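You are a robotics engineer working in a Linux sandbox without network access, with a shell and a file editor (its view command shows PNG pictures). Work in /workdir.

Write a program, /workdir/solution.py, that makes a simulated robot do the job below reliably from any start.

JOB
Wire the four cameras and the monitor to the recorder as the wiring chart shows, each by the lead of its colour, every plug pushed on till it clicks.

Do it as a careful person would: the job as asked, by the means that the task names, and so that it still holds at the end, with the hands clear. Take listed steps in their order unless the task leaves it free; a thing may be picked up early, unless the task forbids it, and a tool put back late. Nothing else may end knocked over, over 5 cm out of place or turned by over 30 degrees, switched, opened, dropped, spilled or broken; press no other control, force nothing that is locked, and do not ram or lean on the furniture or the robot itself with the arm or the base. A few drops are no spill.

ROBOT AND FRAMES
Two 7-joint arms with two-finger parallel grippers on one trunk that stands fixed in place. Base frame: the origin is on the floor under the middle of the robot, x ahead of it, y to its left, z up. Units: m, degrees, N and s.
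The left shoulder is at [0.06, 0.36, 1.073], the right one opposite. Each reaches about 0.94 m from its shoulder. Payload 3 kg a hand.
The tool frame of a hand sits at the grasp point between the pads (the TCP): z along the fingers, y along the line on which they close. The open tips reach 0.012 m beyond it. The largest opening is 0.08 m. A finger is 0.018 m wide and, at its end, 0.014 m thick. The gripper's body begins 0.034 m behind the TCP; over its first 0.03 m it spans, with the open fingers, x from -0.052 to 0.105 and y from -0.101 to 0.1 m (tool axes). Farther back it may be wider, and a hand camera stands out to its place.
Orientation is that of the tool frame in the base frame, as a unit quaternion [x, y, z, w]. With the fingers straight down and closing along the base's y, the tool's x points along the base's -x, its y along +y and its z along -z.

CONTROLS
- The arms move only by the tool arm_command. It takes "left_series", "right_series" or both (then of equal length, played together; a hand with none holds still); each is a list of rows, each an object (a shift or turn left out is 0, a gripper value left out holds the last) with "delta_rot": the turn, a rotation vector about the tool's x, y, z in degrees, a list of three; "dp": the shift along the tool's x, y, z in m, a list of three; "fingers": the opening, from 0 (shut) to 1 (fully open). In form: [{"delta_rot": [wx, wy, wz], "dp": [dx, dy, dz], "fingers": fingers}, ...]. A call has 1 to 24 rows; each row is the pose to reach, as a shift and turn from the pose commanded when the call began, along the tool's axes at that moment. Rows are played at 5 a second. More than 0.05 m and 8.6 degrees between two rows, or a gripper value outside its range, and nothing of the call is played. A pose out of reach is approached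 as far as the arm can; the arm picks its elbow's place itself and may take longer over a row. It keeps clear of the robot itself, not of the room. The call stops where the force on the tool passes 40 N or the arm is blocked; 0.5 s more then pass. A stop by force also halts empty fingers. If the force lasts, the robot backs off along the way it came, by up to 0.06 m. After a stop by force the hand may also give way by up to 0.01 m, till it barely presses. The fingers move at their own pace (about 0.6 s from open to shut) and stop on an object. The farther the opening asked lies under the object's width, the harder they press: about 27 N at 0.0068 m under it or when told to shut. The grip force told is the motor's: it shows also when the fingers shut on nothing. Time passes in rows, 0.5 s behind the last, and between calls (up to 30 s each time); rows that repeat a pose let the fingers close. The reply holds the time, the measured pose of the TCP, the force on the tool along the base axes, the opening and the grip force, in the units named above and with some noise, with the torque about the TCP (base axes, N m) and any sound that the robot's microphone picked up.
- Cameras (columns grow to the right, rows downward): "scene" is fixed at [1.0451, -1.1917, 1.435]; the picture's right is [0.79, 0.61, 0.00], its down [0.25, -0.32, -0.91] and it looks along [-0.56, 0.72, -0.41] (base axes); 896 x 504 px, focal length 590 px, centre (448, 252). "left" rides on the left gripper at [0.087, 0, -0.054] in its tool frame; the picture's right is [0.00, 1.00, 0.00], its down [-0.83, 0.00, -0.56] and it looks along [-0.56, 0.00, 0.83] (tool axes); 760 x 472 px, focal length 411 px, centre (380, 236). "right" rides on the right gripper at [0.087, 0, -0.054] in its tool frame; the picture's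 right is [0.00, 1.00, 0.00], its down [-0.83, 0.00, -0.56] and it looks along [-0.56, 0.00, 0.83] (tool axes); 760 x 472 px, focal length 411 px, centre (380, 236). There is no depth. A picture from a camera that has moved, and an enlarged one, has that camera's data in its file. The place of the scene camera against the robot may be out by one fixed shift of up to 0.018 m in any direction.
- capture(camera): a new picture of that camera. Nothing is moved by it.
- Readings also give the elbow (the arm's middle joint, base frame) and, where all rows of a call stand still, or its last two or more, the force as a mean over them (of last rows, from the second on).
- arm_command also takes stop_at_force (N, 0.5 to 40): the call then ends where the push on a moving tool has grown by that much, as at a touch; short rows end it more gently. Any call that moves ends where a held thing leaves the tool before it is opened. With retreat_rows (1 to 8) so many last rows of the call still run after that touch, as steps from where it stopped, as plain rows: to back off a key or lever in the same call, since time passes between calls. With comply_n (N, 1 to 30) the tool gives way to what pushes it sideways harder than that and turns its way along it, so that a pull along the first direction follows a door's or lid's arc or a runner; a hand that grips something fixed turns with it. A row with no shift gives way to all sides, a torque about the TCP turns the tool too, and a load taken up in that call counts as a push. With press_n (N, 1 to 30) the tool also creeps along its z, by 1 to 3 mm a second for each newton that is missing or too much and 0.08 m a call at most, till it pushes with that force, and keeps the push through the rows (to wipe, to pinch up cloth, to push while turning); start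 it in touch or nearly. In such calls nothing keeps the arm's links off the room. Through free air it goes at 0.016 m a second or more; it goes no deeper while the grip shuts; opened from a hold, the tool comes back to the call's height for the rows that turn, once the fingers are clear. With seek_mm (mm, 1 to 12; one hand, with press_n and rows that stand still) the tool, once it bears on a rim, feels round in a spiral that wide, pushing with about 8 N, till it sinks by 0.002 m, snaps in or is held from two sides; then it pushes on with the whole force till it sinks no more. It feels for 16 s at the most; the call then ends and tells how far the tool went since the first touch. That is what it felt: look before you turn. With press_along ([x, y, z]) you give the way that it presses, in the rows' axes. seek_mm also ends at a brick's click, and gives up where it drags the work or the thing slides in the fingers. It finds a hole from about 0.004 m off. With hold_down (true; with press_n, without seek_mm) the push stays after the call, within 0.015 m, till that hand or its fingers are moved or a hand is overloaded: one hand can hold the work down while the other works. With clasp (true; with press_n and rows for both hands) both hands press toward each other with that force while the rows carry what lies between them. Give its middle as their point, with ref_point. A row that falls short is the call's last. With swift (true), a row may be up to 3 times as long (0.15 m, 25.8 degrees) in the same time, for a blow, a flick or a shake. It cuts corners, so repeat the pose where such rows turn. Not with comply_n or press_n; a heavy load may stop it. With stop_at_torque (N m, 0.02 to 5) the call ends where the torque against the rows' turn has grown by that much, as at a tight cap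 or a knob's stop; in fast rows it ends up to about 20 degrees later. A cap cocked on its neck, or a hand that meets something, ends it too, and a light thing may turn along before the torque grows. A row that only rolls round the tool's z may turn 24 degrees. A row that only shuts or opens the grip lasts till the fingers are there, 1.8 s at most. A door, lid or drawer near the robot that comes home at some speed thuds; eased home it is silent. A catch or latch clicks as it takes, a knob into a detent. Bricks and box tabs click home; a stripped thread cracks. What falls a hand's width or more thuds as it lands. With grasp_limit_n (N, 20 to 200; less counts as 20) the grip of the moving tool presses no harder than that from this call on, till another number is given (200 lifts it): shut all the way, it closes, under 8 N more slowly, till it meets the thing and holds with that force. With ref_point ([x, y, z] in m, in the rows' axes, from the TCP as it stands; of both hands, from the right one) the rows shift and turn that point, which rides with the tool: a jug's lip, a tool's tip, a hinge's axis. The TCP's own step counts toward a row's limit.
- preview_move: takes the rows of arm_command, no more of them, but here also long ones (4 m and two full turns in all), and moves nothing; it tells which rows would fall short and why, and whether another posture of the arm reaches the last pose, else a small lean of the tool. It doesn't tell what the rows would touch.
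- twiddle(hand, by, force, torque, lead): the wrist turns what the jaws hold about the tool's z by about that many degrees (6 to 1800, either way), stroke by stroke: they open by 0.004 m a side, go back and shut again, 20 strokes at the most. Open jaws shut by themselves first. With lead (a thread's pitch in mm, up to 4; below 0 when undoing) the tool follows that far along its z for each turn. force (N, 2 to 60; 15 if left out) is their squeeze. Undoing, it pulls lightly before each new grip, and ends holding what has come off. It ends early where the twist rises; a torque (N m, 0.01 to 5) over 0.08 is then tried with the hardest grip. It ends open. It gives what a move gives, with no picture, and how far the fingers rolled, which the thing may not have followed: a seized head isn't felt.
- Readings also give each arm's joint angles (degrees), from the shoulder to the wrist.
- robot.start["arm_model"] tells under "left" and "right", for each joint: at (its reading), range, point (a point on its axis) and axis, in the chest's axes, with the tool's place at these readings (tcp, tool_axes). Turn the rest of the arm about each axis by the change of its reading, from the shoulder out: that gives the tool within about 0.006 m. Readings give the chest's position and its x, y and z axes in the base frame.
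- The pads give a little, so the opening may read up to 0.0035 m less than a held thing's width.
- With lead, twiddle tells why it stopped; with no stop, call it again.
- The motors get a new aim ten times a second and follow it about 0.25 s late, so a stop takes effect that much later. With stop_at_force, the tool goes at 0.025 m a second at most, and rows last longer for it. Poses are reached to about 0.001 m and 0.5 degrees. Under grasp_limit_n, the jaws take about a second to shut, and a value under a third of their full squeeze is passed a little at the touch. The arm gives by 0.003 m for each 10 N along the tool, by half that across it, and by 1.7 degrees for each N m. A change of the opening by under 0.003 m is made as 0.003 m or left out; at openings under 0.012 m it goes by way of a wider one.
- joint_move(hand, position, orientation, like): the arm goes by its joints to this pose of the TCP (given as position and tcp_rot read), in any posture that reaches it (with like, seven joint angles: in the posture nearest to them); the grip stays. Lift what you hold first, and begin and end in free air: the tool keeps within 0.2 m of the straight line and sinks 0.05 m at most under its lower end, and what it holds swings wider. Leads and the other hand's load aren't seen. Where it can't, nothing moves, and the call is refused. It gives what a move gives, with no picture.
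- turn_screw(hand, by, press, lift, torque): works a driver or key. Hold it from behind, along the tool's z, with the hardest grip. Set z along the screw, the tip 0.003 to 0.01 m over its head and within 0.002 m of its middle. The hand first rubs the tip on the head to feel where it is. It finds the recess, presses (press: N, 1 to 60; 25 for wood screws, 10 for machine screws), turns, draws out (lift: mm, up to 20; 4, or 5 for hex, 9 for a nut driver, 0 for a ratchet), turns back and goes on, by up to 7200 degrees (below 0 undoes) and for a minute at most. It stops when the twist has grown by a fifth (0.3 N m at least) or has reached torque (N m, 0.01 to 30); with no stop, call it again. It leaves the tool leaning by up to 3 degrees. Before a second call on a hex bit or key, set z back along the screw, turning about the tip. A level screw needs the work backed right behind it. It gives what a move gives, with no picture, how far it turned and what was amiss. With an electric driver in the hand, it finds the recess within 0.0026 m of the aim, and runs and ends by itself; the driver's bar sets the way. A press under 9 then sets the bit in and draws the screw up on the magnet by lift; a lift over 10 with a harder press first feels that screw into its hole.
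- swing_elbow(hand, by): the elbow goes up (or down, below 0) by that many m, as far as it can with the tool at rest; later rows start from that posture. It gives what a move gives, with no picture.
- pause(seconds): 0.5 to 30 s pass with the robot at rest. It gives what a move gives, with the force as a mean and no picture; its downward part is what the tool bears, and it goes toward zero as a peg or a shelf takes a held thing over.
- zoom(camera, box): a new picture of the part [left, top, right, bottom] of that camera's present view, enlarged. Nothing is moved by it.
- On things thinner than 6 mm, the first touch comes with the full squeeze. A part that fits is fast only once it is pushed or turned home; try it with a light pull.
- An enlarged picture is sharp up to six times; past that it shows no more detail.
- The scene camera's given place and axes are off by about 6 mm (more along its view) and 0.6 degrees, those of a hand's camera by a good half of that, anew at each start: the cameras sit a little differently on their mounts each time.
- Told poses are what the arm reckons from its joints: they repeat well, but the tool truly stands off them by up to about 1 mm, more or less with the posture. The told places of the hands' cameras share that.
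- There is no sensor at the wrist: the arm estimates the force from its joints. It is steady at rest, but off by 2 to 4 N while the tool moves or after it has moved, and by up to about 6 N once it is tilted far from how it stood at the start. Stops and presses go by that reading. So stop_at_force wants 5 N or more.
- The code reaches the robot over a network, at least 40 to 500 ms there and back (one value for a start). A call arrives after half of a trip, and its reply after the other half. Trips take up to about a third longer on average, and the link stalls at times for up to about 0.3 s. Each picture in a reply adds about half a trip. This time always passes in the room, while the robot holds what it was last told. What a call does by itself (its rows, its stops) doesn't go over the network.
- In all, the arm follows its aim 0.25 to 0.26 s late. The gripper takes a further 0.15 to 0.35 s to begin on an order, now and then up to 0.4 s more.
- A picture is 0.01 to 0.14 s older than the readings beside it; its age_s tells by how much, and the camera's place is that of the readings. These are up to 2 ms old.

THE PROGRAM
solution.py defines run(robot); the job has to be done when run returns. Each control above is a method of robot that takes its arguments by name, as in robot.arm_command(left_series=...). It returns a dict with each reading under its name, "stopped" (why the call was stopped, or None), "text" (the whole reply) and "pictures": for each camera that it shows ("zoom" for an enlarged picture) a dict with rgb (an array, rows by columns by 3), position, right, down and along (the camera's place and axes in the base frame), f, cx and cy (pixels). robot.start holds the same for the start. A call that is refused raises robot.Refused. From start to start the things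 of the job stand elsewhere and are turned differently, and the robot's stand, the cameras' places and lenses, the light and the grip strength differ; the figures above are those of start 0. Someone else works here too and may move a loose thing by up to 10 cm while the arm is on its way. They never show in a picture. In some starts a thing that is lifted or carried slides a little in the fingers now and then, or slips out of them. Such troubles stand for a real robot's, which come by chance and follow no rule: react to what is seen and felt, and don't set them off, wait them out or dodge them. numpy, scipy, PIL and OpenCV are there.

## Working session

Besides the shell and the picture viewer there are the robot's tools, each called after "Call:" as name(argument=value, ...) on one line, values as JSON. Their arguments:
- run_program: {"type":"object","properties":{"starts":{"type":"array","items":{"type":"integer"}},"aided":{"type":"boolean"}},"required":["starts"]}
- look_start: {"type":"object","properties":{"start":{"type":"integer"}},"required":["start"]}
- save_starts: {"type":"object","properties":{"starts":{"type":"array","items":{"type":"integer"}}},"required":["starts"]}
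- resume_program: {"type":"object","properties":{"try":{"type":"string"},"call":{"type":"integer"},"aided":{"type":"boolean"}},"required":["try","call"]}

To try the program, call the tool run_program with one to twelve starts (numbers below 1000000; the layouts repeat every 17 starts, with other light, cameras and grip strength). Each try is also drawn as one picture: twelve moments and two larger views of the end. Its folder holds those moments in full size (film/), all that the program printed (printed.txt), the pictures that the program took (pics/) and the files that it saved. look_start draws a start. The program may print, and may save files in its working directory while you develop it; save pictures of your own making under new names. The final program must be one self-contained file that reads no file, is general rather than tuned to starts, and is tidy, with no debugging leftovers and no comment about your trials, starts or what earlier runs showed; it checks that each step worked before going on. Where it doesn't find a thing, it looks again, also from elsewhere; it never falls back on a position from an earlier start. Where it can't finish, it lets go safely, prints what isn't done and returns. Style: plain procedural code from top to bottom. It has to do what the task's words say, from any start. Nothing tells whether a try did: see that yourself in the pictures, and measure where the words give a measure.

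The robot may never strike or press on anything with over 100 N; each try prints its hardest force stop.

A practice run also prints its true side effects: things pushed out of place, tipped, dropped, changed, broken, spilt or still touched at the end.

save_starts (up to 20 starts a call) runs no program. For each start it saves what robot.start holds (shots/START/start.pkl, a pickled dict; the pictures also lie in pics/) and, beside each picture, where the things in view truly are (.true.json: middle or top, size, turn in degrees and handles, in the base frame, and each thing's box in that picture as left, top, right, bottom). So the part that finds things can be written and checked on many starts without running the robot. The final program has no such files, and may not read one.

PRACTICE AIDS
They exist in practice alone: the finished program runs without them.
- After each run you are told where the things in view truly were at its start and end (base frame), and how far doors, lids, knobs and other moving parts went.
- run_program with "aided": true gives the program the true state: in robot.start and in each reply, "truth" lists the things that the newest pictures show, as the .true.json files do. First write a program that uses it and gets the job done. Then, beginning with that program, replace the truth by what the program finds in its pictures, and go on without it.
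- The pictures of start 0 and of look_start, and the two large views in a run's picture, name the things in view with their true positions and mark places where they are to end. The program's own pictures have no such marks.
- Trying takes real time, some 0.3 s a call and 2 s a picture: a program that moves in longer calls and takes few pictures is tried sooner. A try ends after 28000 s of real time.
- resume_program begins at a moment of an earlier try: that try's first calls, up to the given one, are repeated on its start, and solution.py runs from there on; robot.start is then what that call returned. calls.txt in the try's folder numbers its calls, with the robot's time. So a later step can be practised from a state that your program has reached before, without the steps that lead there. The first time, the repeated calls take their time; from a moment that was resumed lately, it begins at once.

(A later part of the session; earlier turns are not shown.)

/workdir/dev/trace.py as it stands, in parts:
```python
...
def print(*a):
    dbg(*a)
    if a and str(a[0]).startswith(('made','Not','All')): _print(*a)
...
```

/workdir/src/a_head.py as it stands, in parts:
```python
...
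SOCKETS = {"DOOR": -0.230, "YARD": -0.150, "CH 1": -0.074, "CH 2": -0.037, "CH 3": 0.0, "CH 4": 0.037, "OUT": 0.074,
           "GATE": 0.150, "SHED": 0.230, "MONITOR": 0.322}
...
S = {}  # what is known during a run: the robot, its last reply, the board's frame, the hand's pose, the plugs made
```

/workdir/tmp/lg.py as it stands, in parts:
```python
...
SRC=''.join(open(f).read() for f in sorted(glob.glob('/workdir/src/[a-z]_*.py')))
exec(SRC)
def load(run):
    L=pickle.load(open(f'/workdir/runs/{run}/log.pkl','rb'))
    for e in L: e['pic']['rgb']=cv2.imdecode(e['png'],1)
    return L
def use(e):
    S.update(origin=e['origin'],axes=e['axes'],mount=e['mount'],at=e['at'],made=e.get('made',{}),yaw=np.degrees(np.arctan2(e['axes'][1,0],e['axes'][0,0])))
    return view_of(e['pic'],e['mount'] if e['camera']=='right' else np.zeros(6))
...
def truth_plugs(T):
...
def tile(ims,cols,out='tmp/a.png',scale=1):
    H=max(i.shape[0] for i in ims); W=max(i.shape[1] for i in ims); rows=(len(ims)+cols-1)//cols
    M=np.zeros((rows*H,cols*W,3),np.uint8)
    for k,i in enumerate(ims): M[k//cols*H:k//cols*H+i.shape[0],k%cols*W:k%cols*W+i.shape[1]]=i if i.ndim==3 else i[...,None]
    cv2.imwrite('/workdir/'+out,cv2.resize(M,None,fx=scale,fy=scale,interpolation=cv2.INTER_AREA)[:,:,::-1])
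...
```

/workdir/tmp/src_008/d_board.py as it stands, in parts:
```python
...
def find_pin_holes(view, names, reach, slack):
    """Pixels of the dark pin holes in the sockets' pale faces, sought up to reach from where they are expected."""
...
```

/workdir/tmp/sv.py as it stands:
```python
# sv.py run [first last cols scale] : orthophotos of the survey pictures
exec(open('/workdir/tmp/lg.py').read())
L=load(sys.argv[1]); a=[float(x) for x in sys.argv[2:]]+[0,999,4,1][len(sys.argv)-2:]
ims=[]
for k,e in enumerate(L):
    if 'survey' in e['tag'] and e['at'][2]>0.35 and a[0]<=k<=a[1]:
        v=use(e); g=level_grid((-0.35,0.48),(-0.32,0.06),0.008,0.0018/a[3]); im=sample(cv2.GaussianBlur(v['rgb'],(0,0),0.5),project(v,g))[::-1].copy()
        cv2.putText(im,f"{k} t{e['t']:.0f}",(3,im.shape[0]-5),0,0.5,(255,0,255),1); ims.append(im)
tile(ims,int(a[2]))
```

```bash
cd /workdir && cut -c1-250 runs/009_start23/dbg.txt; grep -v -E "^(adjust|guess)" runs/009_start24/dbg.txt | grep -v "mv t.*ok=True" | cut -c1-230; python tmp/sv.py 009_start24 0 999 4 1
```

```text
guess [(-0.11, [0.65, 0.175, 0.74], -42.5), (-2.66, [0.665, 0.2, 0.74], -25.0)]
guess [(0.13, [0.66, 0.185, 0.74], -45.0), (-2.54, [0.685, 0.21, 0.74], -25.0)]
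guess [(-0.18, [0.66, 0.185, 0.74], -45.0), (-1.81, [0.86, 0.51, 0.74], -122.5)]
guess [(-0.24, [0.66, 0.185, 0.74], -45.0), (-2.26, [0.695, 0.195, 0.74], -27.5)]
guess [(-2.52, [0.875, -0.11, 0.74], -65.0), (-3.04, [0.865, -0.095, 0.74], -82.5)]
guess [(-2.05, [0.655, 0.18, 0.74], -45.0), (-2.49, [0.69, 0.21, 0.74], -25.0)]
Not done: the recorder and its sockets were not found; nothing is wired.
survey t=32 cpu=1.7 pic9: 
      r(-0.097,-0.223,179|0.8); r(0.323,-0.227,-0|0.8); y(-0.065,-0.159,179|1.0); y(0.355,-0.164,-0|0.9); g(0.221,-0.140,-6|0.8); g(-0.195,-0.089,172|0.8); b(0.227,-0.040,-2|0.9); b(-0.191,-0.015,175|0.9); w(0.220,-0.197,357|0.7);
choose_step t=32 cpu=2.0 pic9: =========== 6.8 green[-0.1951 -0.0887 0.0080] hd172 p0 s0.99 m0.75 SHED 172 [-0.1300 -0.1200 0.4450 4.8 10.0 0.0]
      alt g-0.20>SHED:6.8 g-0.20>CH 3:7.2 g0.22>SHED:7.6 g0.22>CH 3:9.1 b0.23>None:9.2 y0.35>DOOR:10.5
look_closely t=40 cpu=0.5 pic10: green[-0.1959 -0.0901 0.0080] hd173 p0 s1.00 m0.80
    plan 0.6 [-0.1922 -0.0918 0.0182 173.3 10.0 -7.0] turn 0 open 0.027
    fit2 green[-0.1962 -0.0897 0.0061] hd173 p1 s1.00 m0.81
    plan 0.6 [-0.1926 -0.0914 0.0182 172.8 10.0 -7.0] turn 0 open 0.027
grasp t=48 cpu=0.8 pic11: [-0.0020 0.0000 0.0108 10.0]
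    lay at [-0.1300 -0.1200 0.0000]
lift_out_and_lay t=71 cpu=0.2 pic15: True
see_held_plug t=75 cpu=1.4 pic16: [-0.0025 0.0007 0.0140 10.0] m0.54 truth inhand [-0.0017 -0.0008 0.0129] tilt 91 (hand tilt 10.1)
    mv t=91.7 ok=False goal[0.2307 -0.0369 0.0469 90.0 10.0 0.0] meas[0.2310 -0.0163 0.0480 90.2 8.0 4.1] F=[-1.6, 0.3, -0.3] w=0.0138 the right tool went since the first touch: [0.0064, 0.0051, 0.0007] | heard: snap | stopped in 
push_on t=95 cpu=1.4 pic16: True
survey t=99 cpu=2.5 pic17: 
      r(0.323,-0.226,0|0.8); r(-0.097,-0.223,179|0.8); y(-0.063,-0.158,178|1.0); y(0.356,-0.164,-0|0.9); g(-0.121,-0.120,174|0.7); b(-0.192,-0.015,175|0.9); b(0.227,-0.040,-1|0.9); w(0.220,-0.197,-3|0.7); w(-0.203,-0.172,176|0.6)
choose_step t=99 cpu=2.2 pic17: =========== -15.0 green[-0.1211 -0.1202 0.0080] hd174 p0 s0.99 m0.73 CH 3 174 
      alt g-0.12>CH 3:-15.0 y0.36>DOOR:10.4 y-0.06>DOOR:11.5 w-0.20>MONITOR:12.1 y0.36>CH 2:12.2 w0.22>MONITOR:13.8
look_closely t=107 cpu=0.5 pic18: green[-0.1216 -0.1216 0.0080] hd175 p0 s1.00 m0.79
    plan 0.0 [-0.1184 -0.1218 0.0149 175.3 10.0 0.0] turn 0 open 0.027
    fit2 green[-0.1221 -0.1215 0.0058] hd175 p0 s1.00 m0.81
    plan 0.0 [-0.1189 -0.1217 0.0149 175.0 10.0 0.0] turn 0 open 0.027
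grasp t=115 cpu=0.8 pic19: [-0.0020 0.0000 0.0073 10.0]
see_held_plug t=118 cpu=1.2 pic21: [-0.0020 0.0007 0.0076 10.0] m0.62 truth inhand [-0.0029 0.0003 0.0074] tilt 91 (hand tilt 10.1)
    mv t=126.1 ok=False goal[0.0009 -0.0355 0.0405 90.3 10.1 0.1] meas[0.0005 -0.0174 0.0391 90.3 8.2 0.7] F=[-1.9, -0.2, 1.1] w=0.0161 the right tool went since the first touch: [0.0055, 0.0055, -0.001] | heard: snap | stopped in
push_on t=129 cpu=1.2 pic21: True
survey t=132 cpu=2.3 pic22: 
      r(0.322,-0.227,-1|0.8); r(-0.097,-0.223,179|0.8); y(-0.063,-0.159,178|1.0); y(0.356,-0.164,-0|0.9); b(-0.192,-0.015,175|0.9); b(0.227,-0.040,-2|0.9); w(-0.204,-0.172,177|0.6); w(0.220,-0.197,357|0.7)
choose_step t=132 cpu=2.3 pic22: =========== 10.6 yellow[0.3560 -0.1642 0.0080] hd-0 p-0 s1.00 m0.94 DOOR -0 [0.1100 -0.1200 0.4450 175.0 10.0 0.0]
      alt y0.36>DOOR:10.6 y-0.06>DOOR:11.6 w-0.20>MONITOR:12.1 y0.36>CH 2:12.2 r0.32>GATE:13.7 w0.22>MONITOR:13.8
look_closely t=141 cpu=0.5 pic23: yellow[0.3561 -0.1624 0.0080] hd-1 p0 s1.00 m0.93
    plan 0.0 [0.3528 -0.1623 0.0149 -0.7 10.0 0.0] turn 0 open 0.027
    fit2 yellow[0.3563 -0.1623 0.0068] hd-1 p1 s1.00 m0.93
    plan 0.0 [0.3530 -0.1623 0.0149 -0.8 10.0 0.0] turn 0 open 0.027
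grasp t=149 cpu=0.8 pic24: [-0.0020 0.0000 0.0073 10.0]
    lay at [0.1100 -0.1200 0.0000]
lift_out_and_lay t=172 cpu=0.2 pic28: True
see_held_plug t=176 cpu=1.0 pic29: [-0.0030 0.0007 0.0081 10.0] m0.70 truth inhand [-0.0025 0.0009 0.0072] tilt 90 (hand tilt 10.1)
    mv t=183.6 ok=False goal[-0.2293 -0.0363 0.0409 90.0 10.0 0.0] meas[-0.2294 -0.0185 0.0397 90.5 7.9 0.3] F=[-2.4, 0.4, 1.3] w=0.0161 the right tool went since the first touch: [0.0056, 0.0055, -0.0012] | heard: snap | stopped 
push_on t=186 cpu=1.1 pic29: True
survey t=199 cpu=6.3 pic32: 
      r(-0.097,-0.223,179|0.8); r(0.323,-0.227,-0|0.8); y(0.063,-0.155,331|1.0); b(-0.192,-0.015,174|0.9); b(0.227,-0.040,-2|0.9); w(0.219,-0.197,-3|0.7)
choose_step t=199 cpu=1.2 pic32: =========== -12.7 yellow[0.0632 -0.1555 0.0080] hd331 p0 s1.00 m0.97 CH 2 -29 
      alt y0.06>CH 2:-12.7 r-0.10>CH 1:13.6 r0.32>GATE:13.6 r-0.10>GATE:14.2 r0.32>CH 1:14.2 w0.22>MONITOR:15.1
look_closely t=207 cpu=0.2 pic33: yellow[0.0637 -0.1554 0.0080] hd329 p0 s1.00 m0.92
    plan 3.2 [0.0611 -0.1539 0.0171 -30.8 6.0 0.0] turn 0 open 0.027
    fit2 yellow[0.0638 -0.1555 0.0066] hd330 p0 s1.00 m0.92
    plan 3.2 [0.0612 -0.1540 0.0171 -30.3 6.0 0.0] turn 0 open 0.027
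grasp t=216 cpu=0.7 pic34: None
survey t=230 cpu=5.4 pic37: 
      r(0.323,-0.227,-0|0.8); r(-0.097,-0.223,179|0.8); y(0.088,-0.167,348|1.0); b(-0.192,-0.015,175|0.9); b(0.227,-0.040,-1|0.9); w(0.222,-0.197,-2|0.7)
choose_step t=230 cpu=1.8 pic37: =========== -7.8 yellow[0.0877 -0.1671 0.0080] hd348 p0 s0.99 m0.98 CH 2 -12 
      alt y0.09>CH 2:-7.8 y0.09>None:-6.6 r0.32>GATE:13.6 r-0.10>CH 1:13.6 r-0.10>GATE:14.1 r0.32>CH 1:14.2
look_closely t=238 cpu=0.6 pic38: yellow[0.0879 -0.1665 0.0080] hd347 p0 s1.00 m0.94
    plan 3.5 [0.0851 -0.1658 0.0171 -13.1 6.0 0.0] turn 0 open 0.027
    fit2 yellow[0.0879 -0.1664 0.0067] hd347 p-0 s1.00 m0.93
    plan 3.5 [0.0851 -0.1657 0.0171 -13.1 6.0 0.0] turn 0 open 0.027
grasp t=247 cpu=1.0 pic39: [-0.0020 0.0000 0.0093 6.0]
see_held_plug t=251 cpu=1.5 pic41: [-0.0035 0.0007 0.0058 6.0] m0.66 truth inhand [-0.0031 0.0005 0.0054] tilt 91 (hand tilt 5.9)
    mv t=266.9 ok=False goal[-0.0363 -0.0361 0.0389 90.0 6.0 0.0] meas[-0.0352 -0.0183 0.0394 92.8 3.8 0.3] F=[-0.9, -1.6, -1.8] w=0.0143 the right tool went since the first touch: [0.0059, 0.0041, 0.0008] | heard: snap | stopped 
push_on t=270 cpu=1.5 pic41: True
survey t=273 cpu=2.2 pic42: 
      r(-0.097,-0.223,180|0.8); r(0.323,-0.226,-0|0.8); b(-0.192,-0.015,175|0.9); b(0.227,-0.040,-2|0.5); w(-0.190,-0.127,154|0.7); w(0.223,-0.197,-1|0.7)
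choose_step t=273 cpu=1.2 pic42: =========== 10.7 white[0.2227 -0.1969 0.0080] hd-1 p-0 s1.00 m0.70 MONITOR -1 [0.0020 -0.1700 0.4450 14.0 10.0 0.0]
      alt w0.22>MONITOR:10.7 w-0.19>MONITOR:11.5 w-0.19>OUT:12.7 w0.22>OUT:13.0 r-0.10>CH 1:13.5 r0.32>GATE:13.6
look_closely t=281 cpu=0.3 pic43: white[0.2223 -0.1958 0.0080] hd-2 p0 s1.00 m0.64
    plan 2.9 [0.2162 -0.1956 0.0186 -1.5 21.0 0.0] turn 0 open 0.027
    fit2 white[0.2224 -0.1960 0.0065] hd-1 p-0 s1.00 m0.69
    plan 3.0 [0.2163 -0.1958 0.0186 -1.5 21.0 0.0] turn 0 open 0.027
grasp t=289 cpu=0.6 pic44: [-0.0019 0.0000 0.0121 21.0]
    lay at [0.0020 -0.1700 0.0000]
lift_out_and_lay t=306 cpu=0.1 pic48: True
see_held_plug t=310 cpu=0.9 pic49: [-0.0004 0.0004 0.0126 22.0] m0.51 truth inhand [-0.0014 -0.0003 0.0119] tilt 90 (hand tilt 21.1)
    mv t=318.2 ok=False goal[0.3206 -0.0371 0.0450 90.0 22.0 -9.0] meas[0.3206 -0.0181 0.0451 90.5 19.1 -8.4] F=[-5.4, -0.9, 1.3] w=0.0159 the right tool went since the first touch: [0.0055, 0.0053, -0.0005] | heard: snap | stoppe
push_on t=320 cpu=1.0 pic49: True
survey t=324 cpu=1.5 pic50: 
      r(-0.097,-0.223,179|0.8); r(0.323,-0.227,-0|0.8); b(-0.191,-0.015,175|0.9); b(0.227,-0.040,-2|0.5); w(0.009,-0.149,173|0.7)
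choose_step t=324 cpu=0.9 pic50: =========== -13.0 white[0.0095 -0.1485 0.0080] hd173 p0 s1.00 m0.72 OUT 173 
      alt w0.01>OUT:-13.0 r-0.10>CH 1:13.6 r0.32>GATE:13.6 r0.32>CH 1:14.1 r-0.10>GATE:14.2 b-0.19>None:36.3
look_closely t=331 cpu=0.6 pic51: white[0.0090 -0.1495 0.0080] hd174 p-0 s1.00 m0.61
    plan 2.2 [0.0076 -0.1490 0.0144 203.7 6.0 0.0] turn 30 open 0.038
    fit2 white[0.0091 -0.1498 0.0083] hd174 p1 s1.00 m0.63
    plan 2.2 [0.0082 -0.1491 0.0162 204.4 10.0 0.0] turn 30 open 0.038
grasp t=339 cpu=1.0 pic52: [0.0017 0.0000 0.0067 10.0]
see_held_plug t=344 cpu=0.9 pic54: [0.0002 0.0007 0.0077 10.0] m0.55 truth inhand [-0.0006 0.0001 0.0074] tilt 91 (hand tilt 10.2)
    mv t=352.1 ok=False goal[0.0748 -0.0333 0.0412 90.0 10.2 -0.2] meas[0.0745 -0.0157 0.0416 90.4 8.4 0.5] F=[-2.8, -1.3, 1.0] w=0.0161 the right tool went since the first touch: [0.0052, 0.0053, 0.0002] | heard: snap | stopped i
push_on t=354 cpu=1.0 pic54: True
survey t=358 cpu=3.3 pic55: 
      r(-0.097,-0.223,179|0.8); r(0.322,-0.227,-0|0.8); b(-0.192,-0.015,174|0.9); b(0.227,-0.040,-2|0.5)
choose_step t=358 cpu=1.7 pic55: =========== 13.5 red[-0.0970 -0.2228 0.0080] hd179 p0 s1.00 m0.83 CH 1 179 [0.2260 -0.1800 0.4450 163.3 10.0 0.0]
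      alt r-0.10>CH 1:13.5 r0.32>GATE:13.6 r0.32>CH 1:14.1 r-0.10>GATE:14.2 b-0.19>None:36.5
look_closely t=367 cpu=0.4 pic56: red[-0.0967 -0.2236 0.0080] hd180 p0 s1.00 m0.84
    plan 0.0 [-0.0935 -0.2236 0.0149 179.7 10.0 0.0] turn 0 open 0.027
    fit2 red[-0.0970 -0.2238 0.0062] hd179 p1 s1.00 m0.86
    plan 0.0 [-0.0938 -0.2238 0.0149 179.4 10.0 0.0] turn 0 open 0.027
grasp t=375 cpu=0.7 pic57: [-0.0020 0.0000 0.0073 10.0]
    lay at [0.2260 -0.1800 0.0000]
lift_out_and_lay t=394 cpu=0.1 pic61: True
see_held_plug t=397 cpu=1.2 pic62: [-0.0025 0.0007 0.0086 10.0] m0.73 truth inhand [-0.0026 0.0006 0.0074] tilt 91 (hand tilt 10.3)
    mv t=405.6 ok=False goal[-0.0733 -0.0359 0.0415 90.0 10.0 0.0] meas[-0.0735 -0.0172 0.0415 90.2 7.7 0.0] F=[-2.5, -1.8, -0.8] w=0.0161 the right tool went since the first touch: [0.0053, 0.0054, -0.0002] | heard: snap | stoppe
push_on t=408 cpu=1.2 pic62: True
survey t=411 cpu=1.5 pic63: 
      r(0.256,-0.149,6|0.8); b(-0.192,-0.015,175|0.9); b(0.227,-0.040,-1|0.5)
choose_step t=411 cpu=0.6 pic63: =========== -12.5 red[0.2562 -0.1488 0.0080] hd6 p0 s1.00 m0.80 GATE 6 
      alt r0.26>GATE:-12.5 b-0.19>None:37.3
look_closely t=417 cpu=0.5 pic64: red[0.2562 -0.1472 0.0080] hd6 p0 s1.00 m0.85
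    plan 2.7 [0.2532 -0.1475 0.0171 5.9 6.0 0.0] turn 0 open 0.027
    fit2 red[0.2565 -0.1474 0.0065] hd6 p0 s1.00 m0.86
    plan 2.7 [0.2535 -0.1477 0.0171 5.6 6.0 0.0] turn 0 open 0.027
grasp t=426 cpu=0.9 pic65: [-0.0020 0.0000 0.0093 6.0]
see_held_plug t=430 cpu=0.8 pic67: [-0.0010 0.0010 0.0101 7.0] m0.62 truth inhand [-0.0013 0.0007 0.0094] tilt 90 (hand tilt 6.2)
    mv t=437.7 ok=False goal[0.1510 -0.0342 0.0434 90.0 7.0 0.0] meas[0.1502 -0.0162 0.0443 89.9 5.1 0.6] F=[-2.1, -1.0, 0.4] w=0.0159 the right tool went since the first touch: [0.0053, 0.005, 0.0005] | heard: snap | stopped in r
push_on t=440 cpu=0.8 pic67: True
survey t=444 cpu=2.1 pic68: 
      b(-0.191,-0.015,175|0.9); b(0.227,-0.040,-2|0.5)
choose_step t=444 cpu=0.8 pic68: =========== 37.1 blue[-0.1913 -0.0153 0.0080] hd175 p0 s0.99 m0.88 None 85 
      alt b-0.19>None:37.1
look_closely t=452 cpu=0.4 pic69: blue[-0.1934 -0.0159 0.0080] hd176 p-0 s1.00 m0.90
    push plan 31.3 [-0.1872 -0.0399 0.0181 85.8 12.0 0.0] -> [-0.1854 -0.0160 0.0181 85.8 12.0 0.0]
push_aside t=460 cpu=0.6 pic69: True
survey t=472 cpu=5.7 pic72: 
      b(0.227,-0.040,356|0.7)
choose_step t=472 cpu=0.4 pic72: None
made {'SHED': 'green', 'CH 3': 'green', 'DOOR': 'yellow', 'CH 2': 'yellow', 'MONITOR': 'white', 'OUT': 'white', 'CH 1': 'red', 'GATE': 'red'}
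```

View /workdir/tmp/a.png

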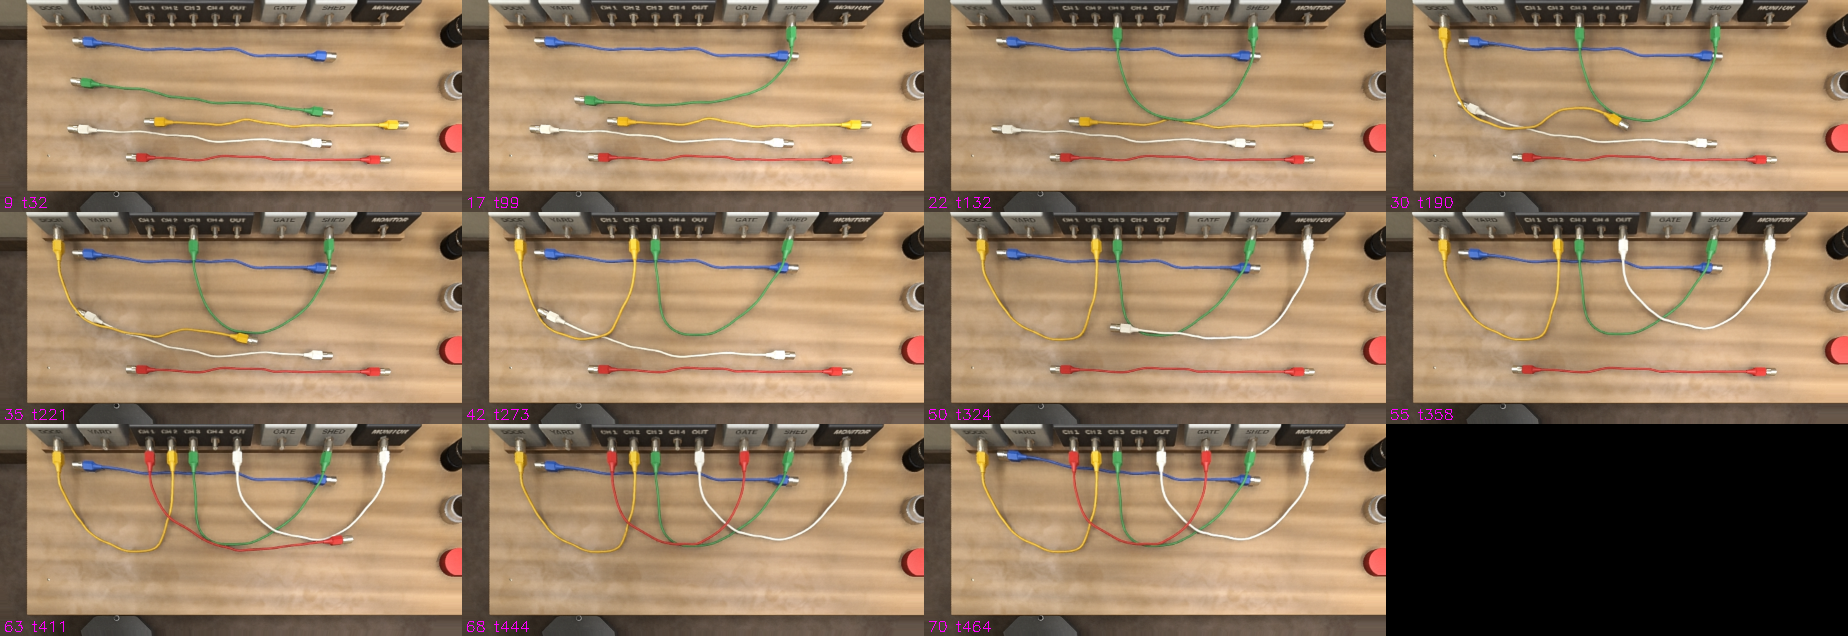

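```bash
cd /workdir && grep -E "mv t=(20|21|24)[0-9]\." runs/009_start24/dbg.txt | cut -c1-220; cat > tmp/t23.py <<'E'
exec(open('/workdir/tmp/lg.py').read())
L=load('009_start23'); print([(k,e['tag'][:22]) for k,e in enumerate(L)])
M=load('009_start24')
tile([L[1]['pic']['rgb'],L[3]['pic']['rgb'],M[33]['pic']['rgb'],M[34]['pic']['rgb']],2)
E
python tmp/t23.py
```

```text
    mv t=213.5 ok=True goal[0.0612 -0.1540 0.0171 -30.3 6.0 0.0] meas[0.0618 -0.1536 0.0167 -30.2 5.9 0.1] F=[0.2, 0.1, 1.3] w=0.0273  
    mv t=214.6 ok=True goal[0.0612 -0.1540 0.0171 -30.3 6.0 0.0] meas[0.0616 -0.1536 0.0167 -30.2 5.9 0.1] F=[0.6, 0.9, 1.0] w=0.0068  
    mv t=244.5 ok=True goal[0.0851 -0.1657 0.0171 -13.1 6.0 0.0] meas[0.0853 -0.1654 0.0173 -13.3 6.0 0.1] F=[-0.1, 0.9, 0.5] w=0.0268  
    mv t=246.0 ok=True goal[0.0851 -0.1657 0.0171 -13.1 6.0 0.0] meas[0.0853 -0.1654 0.0171 -12.8 6.0 0.1] F=[-0.1, 0.7, 0.1] w=0.0143  
[(0, 'find_board/run/run/<mo'), (1, 'measure_board/find_boa'), (2, 'find_board/run/run/<mo'), (3, 'measure_board/find_boa'), (4, 'find_board/run/run/<mo'), (5, 'measure_board/find_boa'), (6, 'find_board/run/run/<mo'), (7, 'find_board/run/run/<mo')]
```

View /workdir/tmp/a.png

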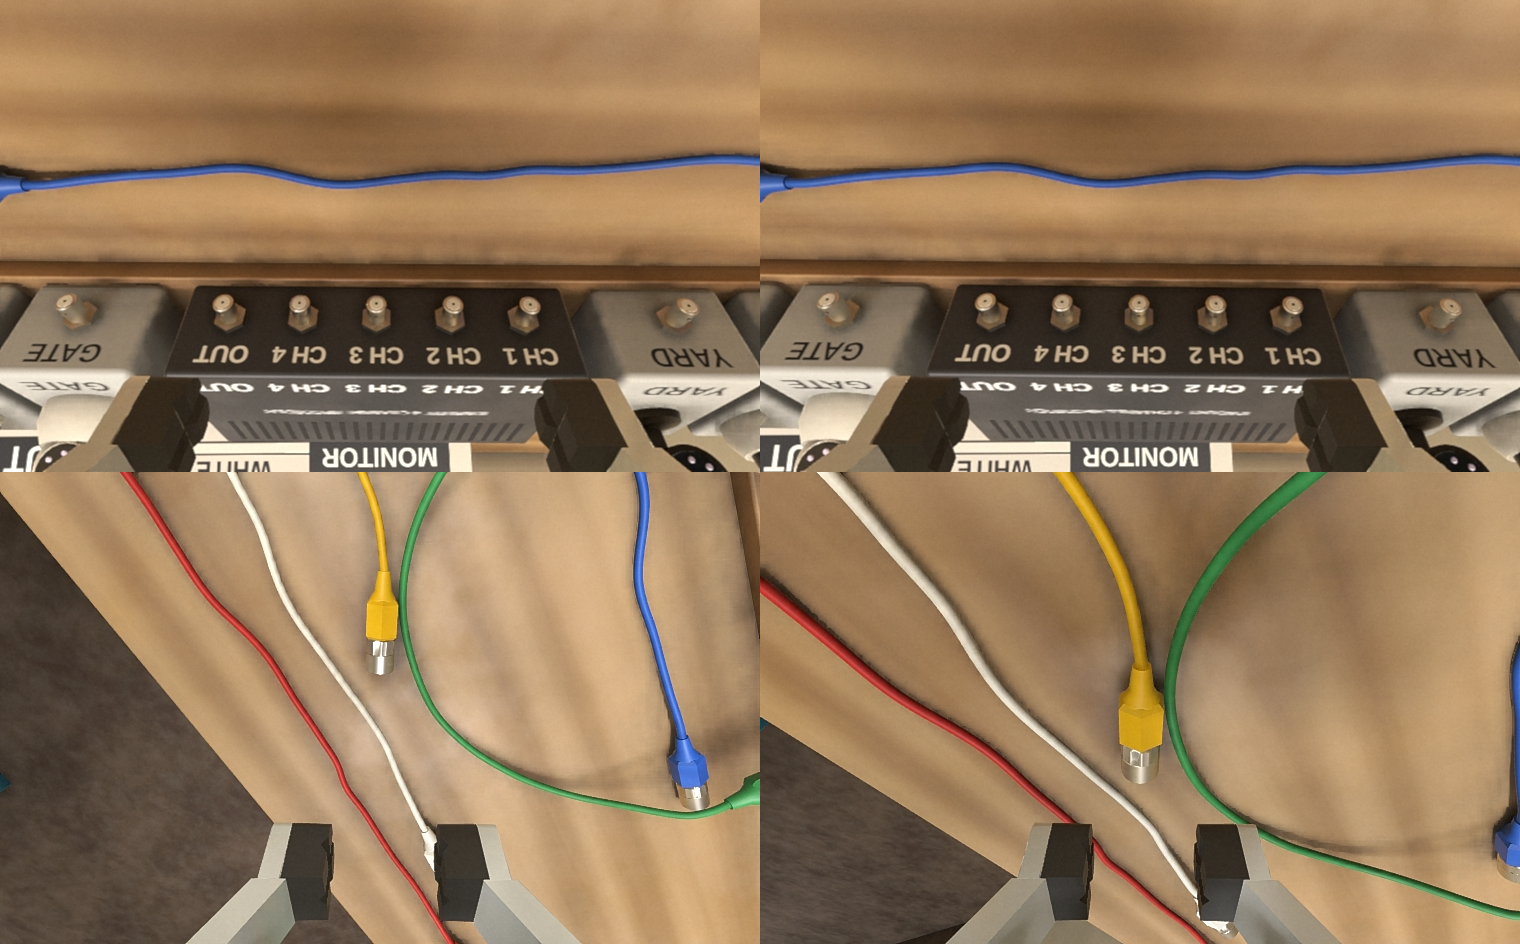

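```bash
cd /workdir && cat > tmp/t23.py <<'E'
exec(open('/workdir/tmp/lg.py').read().replace("exec(SRC)","exec(SRC.replace('    if not scores:','    S[\"sc\"]=scores\\n    if not scores:').replace('            score = np.nan_to_num','            S.setdefault(\"pa\",{})[name]=patch\\n            score = np.nan_to_num').replace('    holes = {}\\n','    holes = {}; print(middle,span)\\n'))"))
L=load('009_start23')
ims=[]
for k in (1,3):
    v=use(L[k]); h=find_pin_holes(v,list(SOCKETS)[2:7],0.018,0.003); print(h.keys(),{n:(round(float(s.max()),2),np.unravel_index(s.argmax(),s.shape)) for n,s in S['sc'].items()})
    ims+=[np.clip(p,0,255).astype(np.uint8) for p in S['pa'].values()]+[np.clip(p*255,0,255).astype(np.uint8) for p in S['sc'].values()]
tile(ims,5)
E
python tmp/t23.py
```

```text
[87 98] 104
dict_keys(['CH 2', 'CH 3']) {'CH 1': (0.97, (np.int64(86), np.int64(76))), 'CH 2': (0.96, (np.int64(85), np.int64(93))), 'CH 3': (0.96, (np.int64(84), np.int64(111))), 'CH 4': (0.95, (np.int64(83), np.int64(129))), 'OUT': (0.97, (np.int64(81), np.int64(147)))}
[ 83 119] 104
dict_keys(['CH 3', 'CH 4']) {'CH 1': (0.97, (np.int64(85), np.int64(75))), 'CH 2': (0.92, (np.int64(83), np.int64(93))), 'CH 3': (0.95, (np.int64(82), np.int64(111))), 'CH 4': (0.97, (np.int64(80), np.int64(129))), 'OUT': (0.97, (np.int64(79), np.int64(147)))}
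```

View /workdir/tmp/a.png

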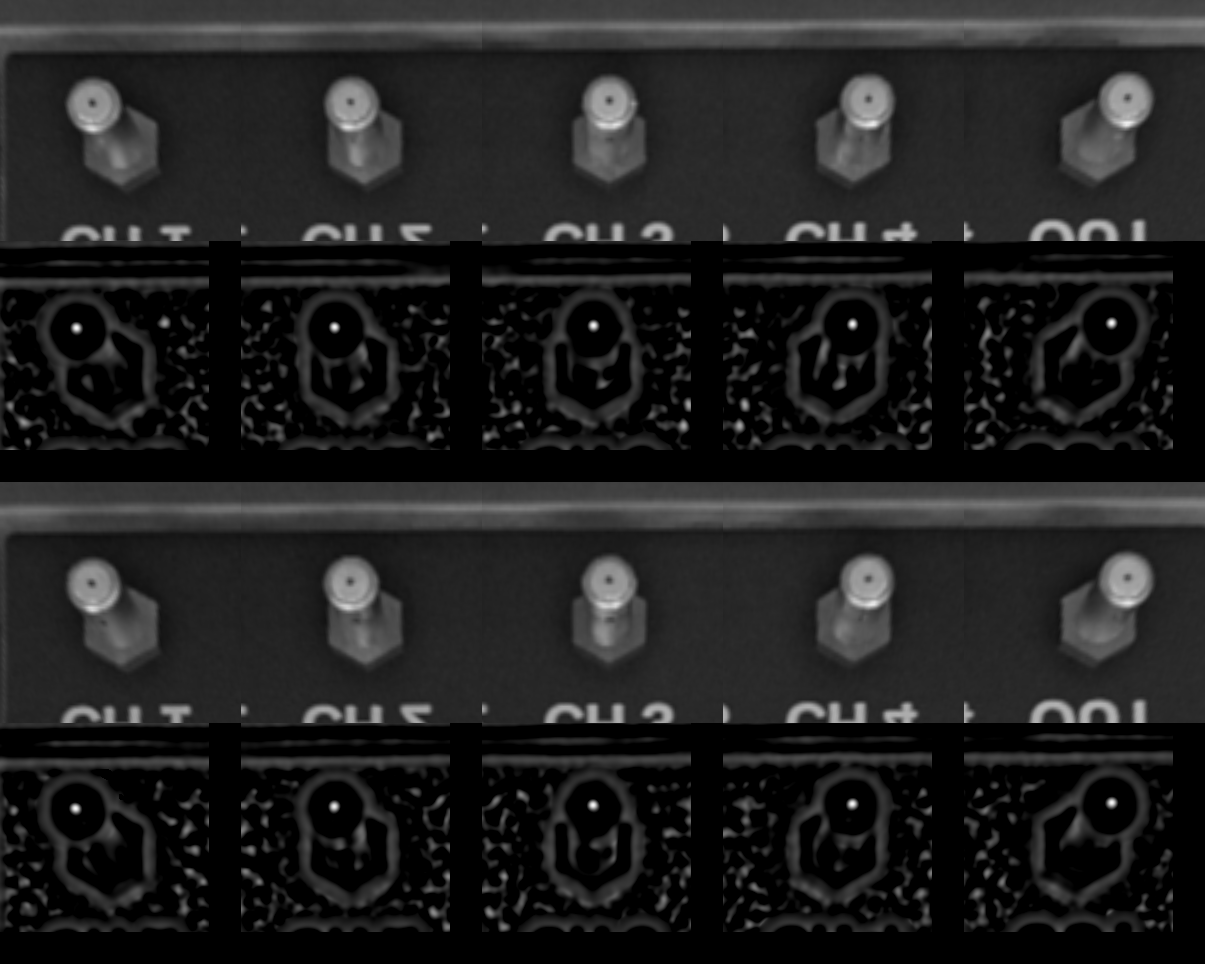

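```bash
cd /workdir && cat > tmp/t22.py <<'E'
exec(open('/workdir/tmp/lg.py').read())
for run in sys.argv[1:]:
    L=load(run); col=None
    for k,e in enumerate(L):
        if e['camera']=='scene' and 'lift_out' in e['tag']:
            use(e); T=truth_plugs(e['truth']); at=e['at']
            if L[k-1]['camera']!='scene':
                col=min(T,key=lambda t:np.linalg.norm(t[1]-at[:3]))[0] if T else None; print()
            far=[t for t in T if t[0]==col and np.linalg.norm(t[1]-at[:3])>0.05]
            print(k,col,'hand',np.round(at[:3],3).tolist(),round(at[3]),[(np.round(p,3).tolist(),round(a or 0),t) for c,p,a,t in far],[np.round(p[:2],3).tolist() for c,p,a,t in T if c=='white' and k<30])
E
python tmp/t22.py 009_start24
```

```text
13 green hand [-0.18, -0.13, 0.3] 173 [([0.043, -0.134, 0.008], 5, 90)] [[-0.201, -0.173], [0.218, -0.196]]
14 green hand [-0.18, -0.13, 0.445] 173 [([-0.138, -0.12, 0.056], 143, 9)] [[-0.201, -0.173], [0.218, -0.196]]
15 green hand [0.23, -0.09, 0.188] 5 [([-0.124, -0.113, 0.008], -178, 90)] [[-0.201, -0.173], [0.218, -0.196]]

26 yellow hand [0.34, -0.17, 0.3] -1 [([0.121, -0.163, 0.008], -180, 89)] [[0.218, -0.196]]
27 yellow hand [0.34, -0.17, 0.445] -1 [([0.338, -0.253, 0.072], -45, 19)] [[-0.201, -0.173], [0.219, -0.197]]
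28 yellow hand [-0.23, -0.09, 0.223] 175 [([0.054, -0.158, 0.008], -18, 90)] [[-0.201, -0.173], [0.218, -0.196]]

46 white hand [0.2, -0.19, 0.3] -1 [([-0.081, -0.147, 0.016], 166, 66)] []
47 white hand [0.2, -0.19, 0.445] -1 [([0.144, -0.19, 0.064], 13, 5)] []
48 white hand [0.322, -0.09, 0.24] 14 [([0.036, -0.168, 0.008], -161, 90)] []

59 red hand [-0.08, -0.19, 0.3] 179 [([0.17, -0.213, 0.011], -8, 82)] []
60 red hand [-0.08, -0.19, 0.445] 179 [([0.02, -0.173, 0.064], 45, 3)] []
61 red hand [-0.074, -0.09, 0.262] 163 [([0.207, -0.187, 0.009], -36, 85)] []
```

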